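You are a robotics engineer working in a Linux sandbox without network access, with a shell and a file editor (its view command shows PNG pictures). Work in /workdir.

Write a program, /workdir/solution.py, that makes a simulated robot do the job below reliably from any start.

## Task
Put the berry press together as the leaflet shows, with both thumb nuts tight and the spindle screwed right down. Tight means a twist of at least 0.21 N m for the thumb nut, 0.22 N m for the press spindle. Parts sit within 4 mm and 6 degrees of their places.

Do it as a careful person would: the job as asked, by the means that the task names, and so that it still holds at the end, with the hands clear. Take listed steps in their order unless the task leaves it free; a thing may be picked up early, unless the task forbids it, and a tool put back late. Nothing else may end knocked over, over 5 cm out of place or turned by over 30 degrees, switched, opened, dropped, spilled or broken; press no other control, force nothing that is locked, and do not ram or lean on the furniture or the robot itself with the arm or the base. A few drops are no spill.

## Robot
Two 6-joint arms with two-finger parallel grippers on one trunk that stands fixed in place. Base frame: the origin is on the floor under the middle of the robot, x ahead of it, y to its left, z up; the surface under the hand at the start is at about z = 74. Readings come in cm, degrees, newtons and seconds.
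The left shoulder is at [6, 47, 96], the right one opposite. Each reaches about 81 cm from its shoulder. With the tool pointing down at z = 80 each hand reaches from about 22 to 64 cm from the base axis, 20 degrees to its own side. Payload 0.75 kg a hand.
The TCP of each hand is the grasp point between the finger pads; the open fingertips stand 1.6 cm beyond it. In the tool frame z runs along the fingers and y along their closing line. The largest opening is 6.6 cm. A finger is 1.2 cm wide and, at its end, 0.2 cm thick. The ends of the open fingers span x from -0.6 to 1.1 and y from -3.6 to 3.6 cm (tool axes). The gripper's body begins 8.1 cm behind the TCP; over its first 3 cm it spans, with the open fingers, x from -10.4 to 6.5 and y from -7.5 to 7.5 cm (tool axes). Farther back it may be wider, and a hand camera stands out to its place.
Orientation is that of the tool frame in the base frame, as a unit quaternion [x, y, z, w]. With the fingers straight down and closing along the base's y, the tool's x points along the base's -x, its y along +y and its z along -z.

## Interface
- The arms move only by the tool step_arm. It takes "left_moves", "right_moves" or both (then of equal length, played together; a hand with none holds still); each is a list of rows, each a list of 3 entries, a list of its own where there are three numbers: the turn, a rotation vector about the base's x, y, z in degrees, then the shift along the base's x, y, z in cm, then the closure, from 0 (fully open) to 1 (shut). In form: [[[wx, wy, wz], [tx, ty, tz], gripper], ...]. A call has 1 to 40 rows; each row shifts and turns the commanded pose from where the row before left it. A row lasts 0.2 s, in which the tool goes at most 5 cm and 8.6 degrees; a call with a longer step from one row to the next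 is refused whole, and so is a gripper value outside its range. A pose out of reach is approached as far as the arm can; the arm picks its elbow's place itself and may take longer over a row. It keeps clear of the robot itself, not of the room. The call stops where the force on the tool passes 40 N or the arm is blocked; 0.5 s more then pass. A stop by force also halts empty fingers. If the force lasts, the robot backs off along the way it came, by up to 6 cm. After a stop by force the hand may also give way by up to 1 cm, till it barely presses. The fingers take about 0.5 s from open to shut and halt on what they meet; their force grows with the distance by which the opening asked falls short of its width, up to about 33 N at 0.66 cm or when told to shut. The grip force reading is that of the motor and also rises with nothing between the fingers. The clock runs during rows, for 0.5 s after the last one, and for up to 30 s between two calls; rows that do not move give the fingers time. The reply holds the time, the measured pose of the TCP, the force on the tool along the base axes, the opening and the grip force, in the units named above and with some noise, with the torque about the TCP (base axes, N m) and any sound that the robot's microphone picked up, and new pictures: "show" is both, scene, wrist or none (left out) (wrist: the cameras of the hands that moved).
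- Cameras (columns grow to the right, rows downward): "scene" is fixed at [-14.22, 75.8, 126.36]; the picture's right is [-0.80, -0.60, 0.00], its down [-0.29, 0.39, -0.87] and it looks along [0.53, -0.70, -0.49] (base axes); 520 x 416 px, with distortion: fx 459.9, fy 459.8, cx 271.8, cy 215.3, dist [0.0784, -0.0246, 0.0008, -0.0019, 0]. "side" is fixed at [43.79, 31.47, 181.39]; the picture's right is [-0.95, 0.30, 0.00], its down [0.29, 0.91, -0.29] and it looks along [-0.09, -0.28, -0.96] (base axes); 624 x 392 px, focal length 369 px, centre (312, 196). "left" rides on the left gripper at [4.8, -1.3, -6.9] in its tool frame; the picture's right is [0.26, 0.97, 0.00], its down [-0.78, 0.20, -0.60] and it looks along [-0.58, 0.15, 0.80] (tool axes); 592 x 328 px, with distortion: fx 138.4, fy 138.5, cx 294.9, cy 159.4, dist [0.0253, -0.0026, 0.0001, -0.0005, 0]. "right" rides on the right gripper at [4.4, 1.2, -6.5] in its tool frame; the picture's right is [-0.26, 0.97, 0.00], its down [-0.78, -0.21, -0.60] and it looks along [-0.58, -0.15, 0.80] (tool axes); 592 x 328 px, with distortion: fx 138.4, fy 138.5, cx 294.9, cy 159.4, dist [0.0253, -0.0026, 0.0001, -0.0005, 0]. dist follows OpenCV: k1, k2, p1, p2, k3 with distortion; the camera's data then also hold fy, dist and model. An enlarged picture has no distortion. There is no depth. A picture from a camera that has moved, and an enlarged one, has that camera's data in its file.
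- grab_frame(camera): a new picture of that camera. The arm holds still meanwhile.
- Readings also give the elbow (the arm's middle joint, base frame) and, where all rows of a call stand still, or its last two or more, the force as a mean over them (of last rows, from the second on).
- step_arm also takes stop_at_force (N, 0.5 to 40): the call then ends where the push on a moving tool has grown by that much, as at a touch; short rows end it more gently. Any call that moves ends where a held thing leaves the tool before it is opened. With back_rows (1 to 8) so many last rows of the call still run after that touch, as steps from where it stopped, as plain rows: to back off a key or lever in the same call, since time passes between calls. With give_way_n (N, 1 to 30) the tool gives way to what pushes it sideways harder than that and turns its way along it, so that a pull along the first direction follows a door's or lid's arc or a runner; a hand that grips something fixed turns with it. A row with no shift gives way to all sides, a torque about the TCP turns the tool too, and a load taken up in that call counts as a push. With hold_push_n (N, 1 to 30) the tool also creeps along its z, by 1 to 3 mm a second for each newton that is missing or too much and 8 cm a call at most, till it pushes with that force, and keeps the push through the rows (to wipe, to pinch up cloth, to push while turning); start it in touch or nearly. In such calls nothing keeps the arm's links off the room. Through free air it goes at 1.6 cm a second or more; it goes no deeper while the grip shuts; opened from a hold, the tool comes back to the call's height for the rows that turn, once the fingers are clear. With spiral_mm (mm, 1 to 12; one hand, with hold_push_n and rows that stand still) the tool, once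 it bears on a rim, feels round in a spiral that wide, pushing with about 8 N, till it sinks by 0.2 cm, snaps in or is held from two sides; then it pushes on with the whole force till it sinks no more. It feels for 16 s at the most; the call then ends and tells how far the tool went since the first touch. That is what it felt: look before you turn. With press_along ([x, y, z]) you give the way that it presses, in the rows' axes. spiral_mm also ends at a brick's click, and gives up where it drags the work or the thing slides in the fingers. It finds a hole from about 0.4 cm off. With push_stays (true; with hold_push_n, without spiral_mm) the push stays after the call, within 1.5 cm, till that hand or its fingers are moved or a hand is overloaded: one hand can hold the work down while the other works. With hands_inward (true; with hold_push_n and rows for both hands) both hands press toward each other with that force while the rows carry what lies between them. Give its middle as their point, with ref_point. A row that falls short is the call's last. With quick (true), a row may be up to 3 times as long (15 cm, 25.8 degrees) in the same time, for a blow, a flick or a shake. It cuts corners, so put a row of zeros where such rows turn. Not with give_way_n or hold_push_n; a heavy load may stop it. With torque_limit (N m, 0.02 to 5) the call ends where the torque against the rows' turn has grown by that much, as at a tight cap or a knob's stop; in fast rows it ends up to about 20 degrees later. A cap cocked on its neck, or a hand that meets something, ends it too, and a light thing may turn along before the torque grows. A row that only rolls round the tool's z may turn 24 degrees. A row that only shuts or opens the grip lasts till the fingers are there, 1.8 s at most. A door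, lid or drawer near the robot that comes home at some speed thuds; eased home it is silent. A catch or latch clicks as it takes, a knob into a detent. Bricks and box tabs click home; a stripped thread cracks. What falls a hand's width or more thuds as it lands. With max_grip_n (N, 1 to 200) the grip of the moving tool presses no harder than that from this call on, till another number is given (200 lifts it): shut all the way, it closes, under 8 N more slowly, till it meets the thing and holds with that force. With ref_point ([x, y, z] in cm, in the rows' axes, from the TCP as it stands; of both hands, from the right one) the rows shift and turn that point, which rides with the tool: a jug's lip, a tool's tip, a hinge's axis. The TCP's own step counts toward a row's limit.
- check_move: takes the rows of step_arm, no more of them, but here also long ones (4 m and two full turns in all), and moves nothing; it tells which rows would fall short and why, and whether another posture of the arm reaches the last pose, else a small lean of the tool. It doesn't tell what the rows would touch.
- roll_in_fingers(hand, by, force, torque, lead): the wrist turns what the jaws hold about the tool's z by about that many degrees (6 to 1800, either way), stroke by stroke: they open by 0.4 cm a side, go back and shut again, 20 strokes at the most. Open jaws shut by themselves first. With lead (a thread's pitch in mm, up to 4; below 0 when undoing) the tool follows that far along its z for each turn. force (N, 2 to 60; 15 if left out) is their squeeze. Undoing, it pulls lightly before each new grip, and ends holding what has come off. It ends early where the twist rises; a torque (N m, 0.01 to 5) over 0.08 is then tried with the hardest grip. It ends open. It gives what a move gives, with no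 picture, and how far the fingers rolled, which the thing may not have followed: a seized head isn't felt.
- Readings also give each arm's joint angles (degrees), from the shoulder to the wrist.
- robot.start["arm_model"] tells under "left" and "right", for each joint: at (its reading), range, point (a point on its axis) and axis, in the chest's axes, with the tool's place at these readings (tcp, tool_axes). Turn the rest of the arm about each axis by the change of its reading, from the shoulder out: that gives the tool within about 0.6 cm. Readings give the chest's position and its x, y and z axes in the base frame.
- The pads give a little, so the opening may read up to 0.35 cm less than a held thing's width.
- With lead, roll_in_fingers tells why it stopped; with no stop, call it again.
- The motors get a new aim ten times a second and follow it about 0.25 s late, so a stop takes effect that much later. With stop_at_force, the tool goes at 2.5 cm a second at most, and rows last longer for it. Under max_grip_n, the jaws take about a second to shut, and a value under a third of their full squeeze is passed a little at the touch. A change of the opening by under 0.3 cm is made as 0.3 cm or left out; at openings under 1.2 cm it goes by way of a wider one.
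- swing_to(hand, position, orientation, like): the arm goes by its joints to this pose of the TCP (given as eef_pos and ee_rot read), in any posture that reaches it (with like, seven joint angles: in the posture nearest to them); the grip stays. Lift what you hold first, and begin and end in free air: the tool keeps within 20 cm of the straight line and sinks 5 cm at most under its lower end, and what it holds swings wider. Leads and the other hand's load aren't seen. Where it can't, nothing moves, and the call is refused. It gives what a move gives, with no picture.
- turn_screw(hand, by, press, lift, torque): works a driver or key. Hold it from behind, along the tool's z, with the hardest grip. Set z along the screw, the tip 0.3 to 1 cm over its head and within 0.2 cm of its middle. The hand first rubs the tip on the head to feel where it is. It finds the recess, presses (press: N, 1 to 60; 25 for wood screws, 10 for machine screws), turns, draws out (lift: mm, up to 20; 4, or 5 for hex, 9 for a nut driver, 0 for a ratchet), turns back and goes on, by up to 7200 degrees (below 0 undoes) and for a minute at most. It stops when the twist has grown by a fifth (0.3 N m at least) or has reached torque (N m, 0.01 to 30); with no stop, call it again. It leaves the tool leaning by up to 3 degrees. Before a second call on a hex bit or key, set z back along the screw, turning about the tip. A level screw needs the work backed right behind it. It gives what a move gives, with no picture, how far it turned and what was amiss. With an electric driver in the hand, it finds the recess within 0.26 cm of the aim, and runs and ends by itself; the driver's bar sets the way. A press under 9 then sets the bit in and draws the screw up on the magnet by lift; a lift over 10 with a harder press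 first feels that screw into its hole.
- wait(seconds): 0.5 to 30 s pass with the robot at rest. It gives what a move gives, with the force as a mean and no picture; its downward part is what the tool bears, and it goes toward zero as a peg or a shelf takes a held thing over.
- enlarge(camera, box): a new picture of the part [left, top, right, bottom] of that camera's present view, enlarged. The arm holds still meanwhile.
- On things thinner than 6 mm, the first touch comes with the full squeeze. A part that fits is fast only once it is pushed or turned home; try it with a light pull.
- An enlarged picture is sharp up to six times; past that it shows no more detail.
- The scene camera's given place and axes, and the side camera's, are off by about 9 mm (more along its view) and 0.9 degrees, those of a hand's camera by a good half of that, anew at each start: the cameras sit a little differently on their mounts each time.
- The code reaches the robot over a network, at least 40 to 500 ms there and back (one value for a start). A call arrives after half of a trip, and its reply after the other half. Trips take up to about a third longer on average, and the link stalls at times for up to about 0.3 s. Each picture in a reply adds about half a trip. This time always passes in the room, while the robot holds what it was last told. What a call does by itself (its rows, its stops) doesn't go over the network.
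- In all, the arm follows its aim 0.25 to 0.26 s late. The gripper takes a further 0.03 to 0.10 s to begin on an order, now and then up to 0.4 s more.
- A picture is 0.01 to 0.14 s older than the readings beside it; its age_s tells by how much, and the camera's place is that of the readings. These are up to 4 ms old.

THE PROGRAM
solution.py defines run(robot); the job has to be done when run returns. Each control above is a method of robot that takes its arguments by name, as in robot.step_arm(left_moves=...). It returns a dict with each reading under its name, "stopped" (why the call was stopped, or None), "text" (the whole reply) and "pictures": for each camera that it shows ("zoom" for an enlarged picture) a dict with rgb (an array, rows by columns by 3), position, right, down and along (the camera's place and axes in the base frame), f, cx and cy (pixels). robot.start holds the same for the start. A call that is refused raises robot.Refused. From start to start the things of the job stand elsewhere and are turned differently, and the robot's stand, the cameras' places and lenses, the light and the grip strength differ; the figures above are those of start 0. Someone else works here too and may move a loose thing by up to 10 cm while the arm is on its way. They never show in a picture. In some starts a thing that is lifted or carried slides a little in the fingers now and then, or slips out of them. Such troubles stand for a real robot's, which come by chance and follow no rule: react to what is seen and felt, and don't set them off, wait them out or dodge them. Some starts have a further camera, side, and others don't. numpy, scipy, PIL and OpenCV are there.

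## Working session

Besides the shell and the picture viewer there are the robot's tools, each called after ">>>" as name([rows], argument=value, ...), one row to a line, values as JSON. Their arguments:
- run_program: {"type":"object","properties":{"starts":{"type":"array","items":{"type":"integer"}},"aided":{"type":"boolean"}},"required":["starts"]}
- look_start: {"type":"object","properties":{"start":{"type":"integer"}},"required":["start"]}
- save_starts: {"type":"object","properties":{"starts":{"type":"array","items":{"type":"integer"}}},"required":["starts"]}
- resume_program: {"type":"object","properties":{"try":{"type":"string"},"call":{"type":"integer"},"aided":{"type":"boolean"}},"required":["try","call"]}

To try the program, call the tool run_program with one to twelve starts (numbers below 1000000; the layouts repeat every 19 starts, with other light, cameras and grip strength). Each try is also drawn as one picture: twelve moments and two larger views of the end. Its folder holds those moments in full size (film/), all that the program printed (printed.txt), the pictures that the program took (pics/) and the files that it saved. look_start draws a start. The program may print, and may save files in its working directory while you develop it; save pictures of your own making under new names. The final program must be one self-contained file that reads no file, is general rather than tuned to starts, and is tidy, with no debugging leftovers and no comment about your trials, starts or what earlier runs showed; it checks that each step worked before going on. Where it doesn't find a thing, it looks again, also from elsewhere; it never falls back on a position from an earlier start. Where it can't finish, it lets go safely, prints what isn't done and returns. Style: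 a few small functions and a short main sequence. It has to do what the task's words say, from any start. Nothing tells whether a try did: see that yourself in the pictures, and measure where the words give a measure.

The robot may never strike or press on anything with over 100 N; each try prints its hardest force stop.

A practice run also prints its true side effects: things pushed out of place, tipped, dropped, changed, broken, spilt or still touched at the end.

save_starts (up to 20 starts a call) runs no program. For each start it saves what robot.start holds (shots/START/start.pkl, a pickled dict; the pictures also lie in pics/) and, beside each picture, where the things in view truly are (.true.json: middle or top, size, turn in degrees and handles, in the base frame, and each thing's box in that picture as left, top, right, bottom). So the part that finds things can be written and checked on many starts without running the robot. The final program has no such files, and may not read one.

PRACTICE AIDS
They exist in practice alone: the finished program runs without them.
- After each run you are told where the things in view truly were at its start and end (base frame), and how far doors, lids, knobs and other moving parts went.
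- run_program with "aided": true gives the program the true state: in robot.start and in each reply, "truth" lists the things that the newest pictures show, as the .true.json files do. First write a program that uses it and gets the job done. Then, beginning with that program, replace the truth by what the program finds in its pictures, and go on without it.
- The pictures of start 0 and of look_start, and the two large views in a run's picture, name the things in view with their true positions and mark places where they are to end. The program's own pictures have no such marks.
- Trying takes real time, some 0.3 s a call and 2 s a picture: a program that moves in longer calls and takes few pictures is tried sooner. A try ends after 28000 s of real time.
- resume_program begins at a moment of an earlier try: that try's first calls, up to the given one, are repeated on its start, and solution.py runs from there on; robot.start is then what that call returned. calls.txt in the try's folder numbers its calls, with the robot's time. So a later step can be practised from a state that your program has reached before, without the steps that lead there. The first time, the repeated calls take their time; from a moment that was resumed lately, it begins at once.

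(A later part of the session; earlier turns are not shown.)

View /tmp/ends.png

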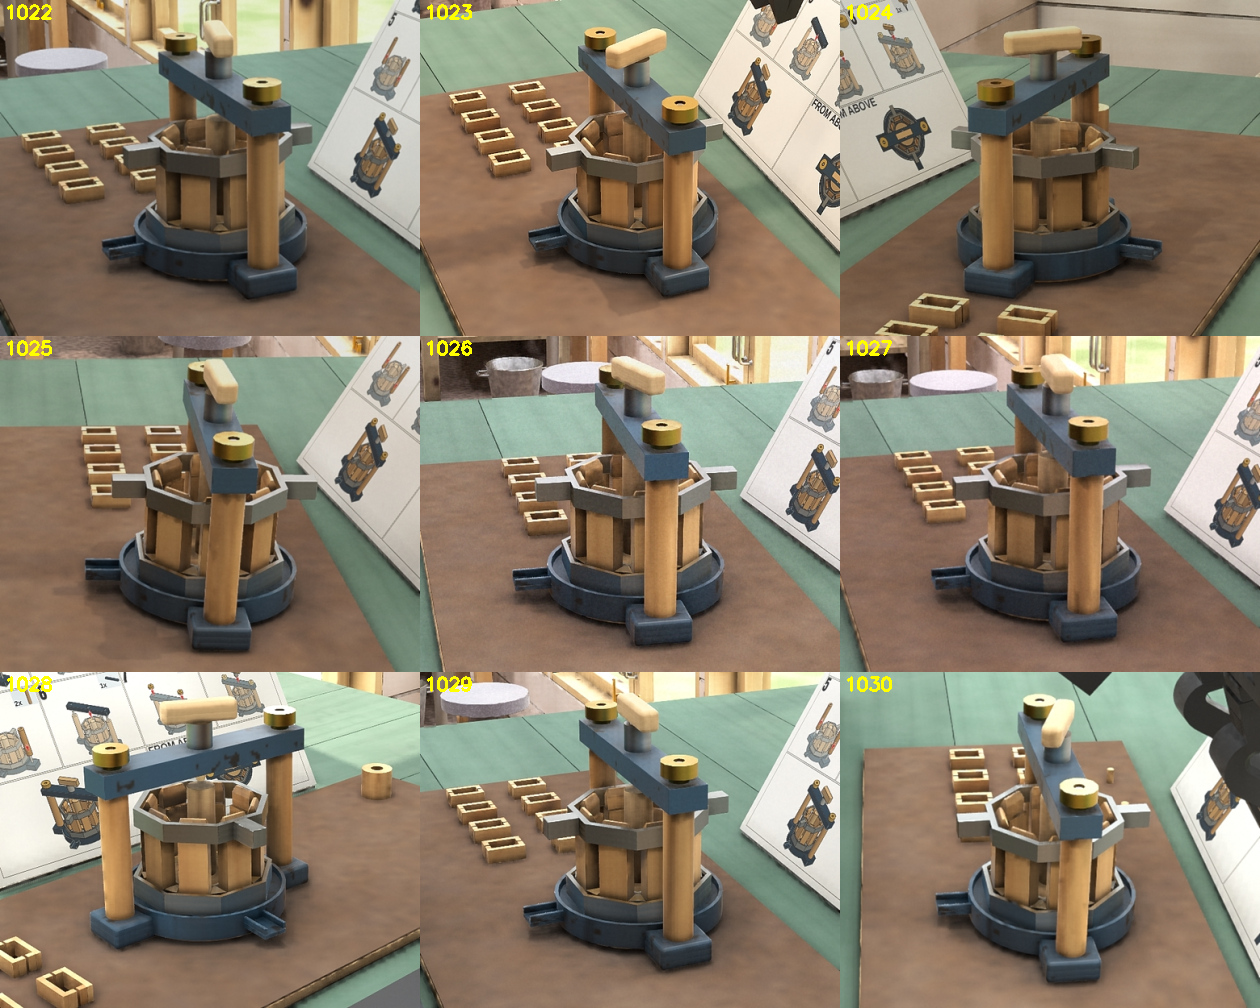

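View /workdir/runs/054_start1021/film.png

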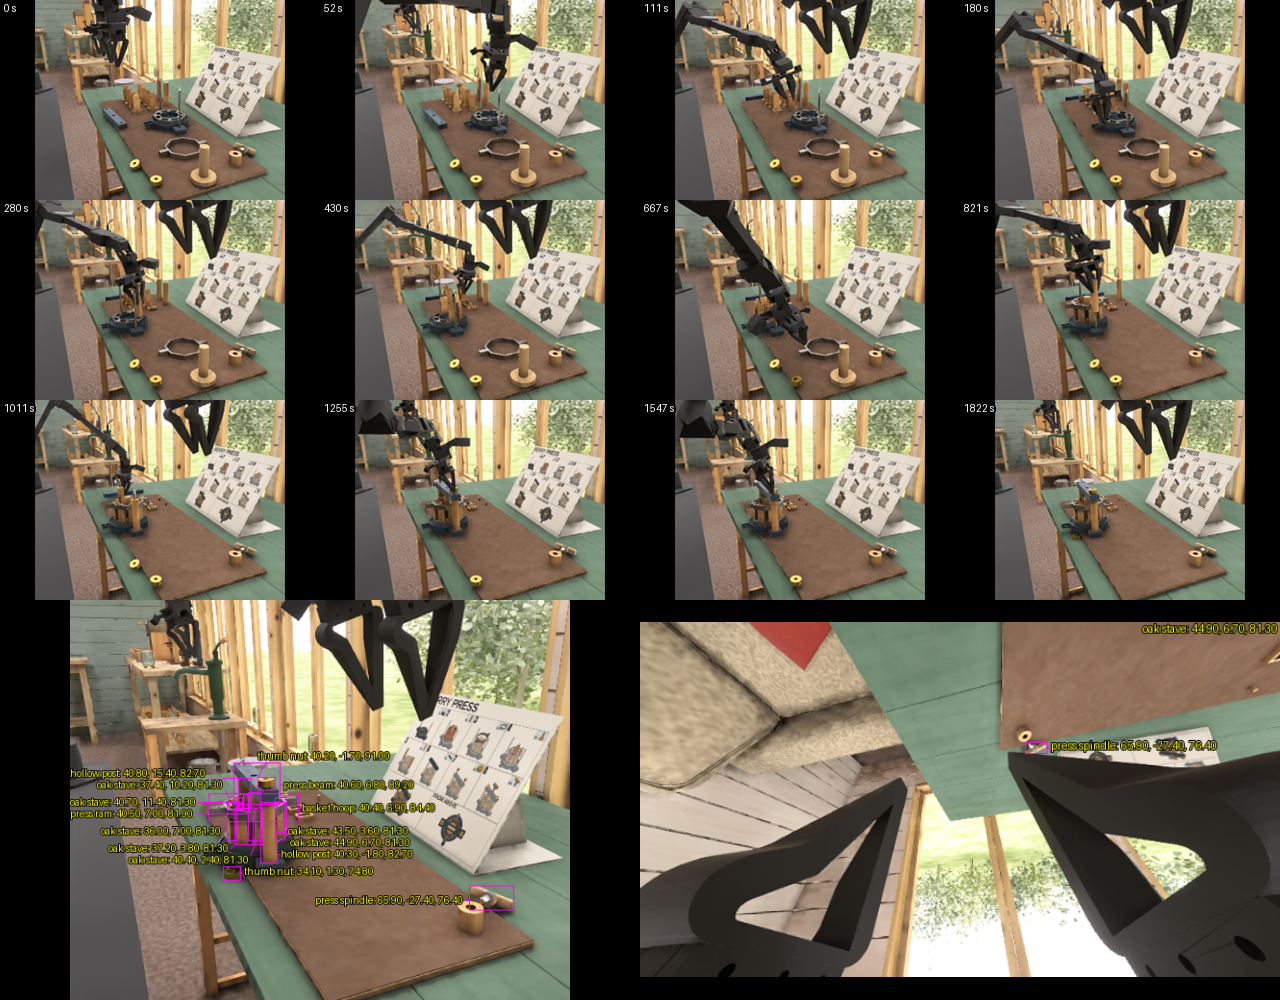

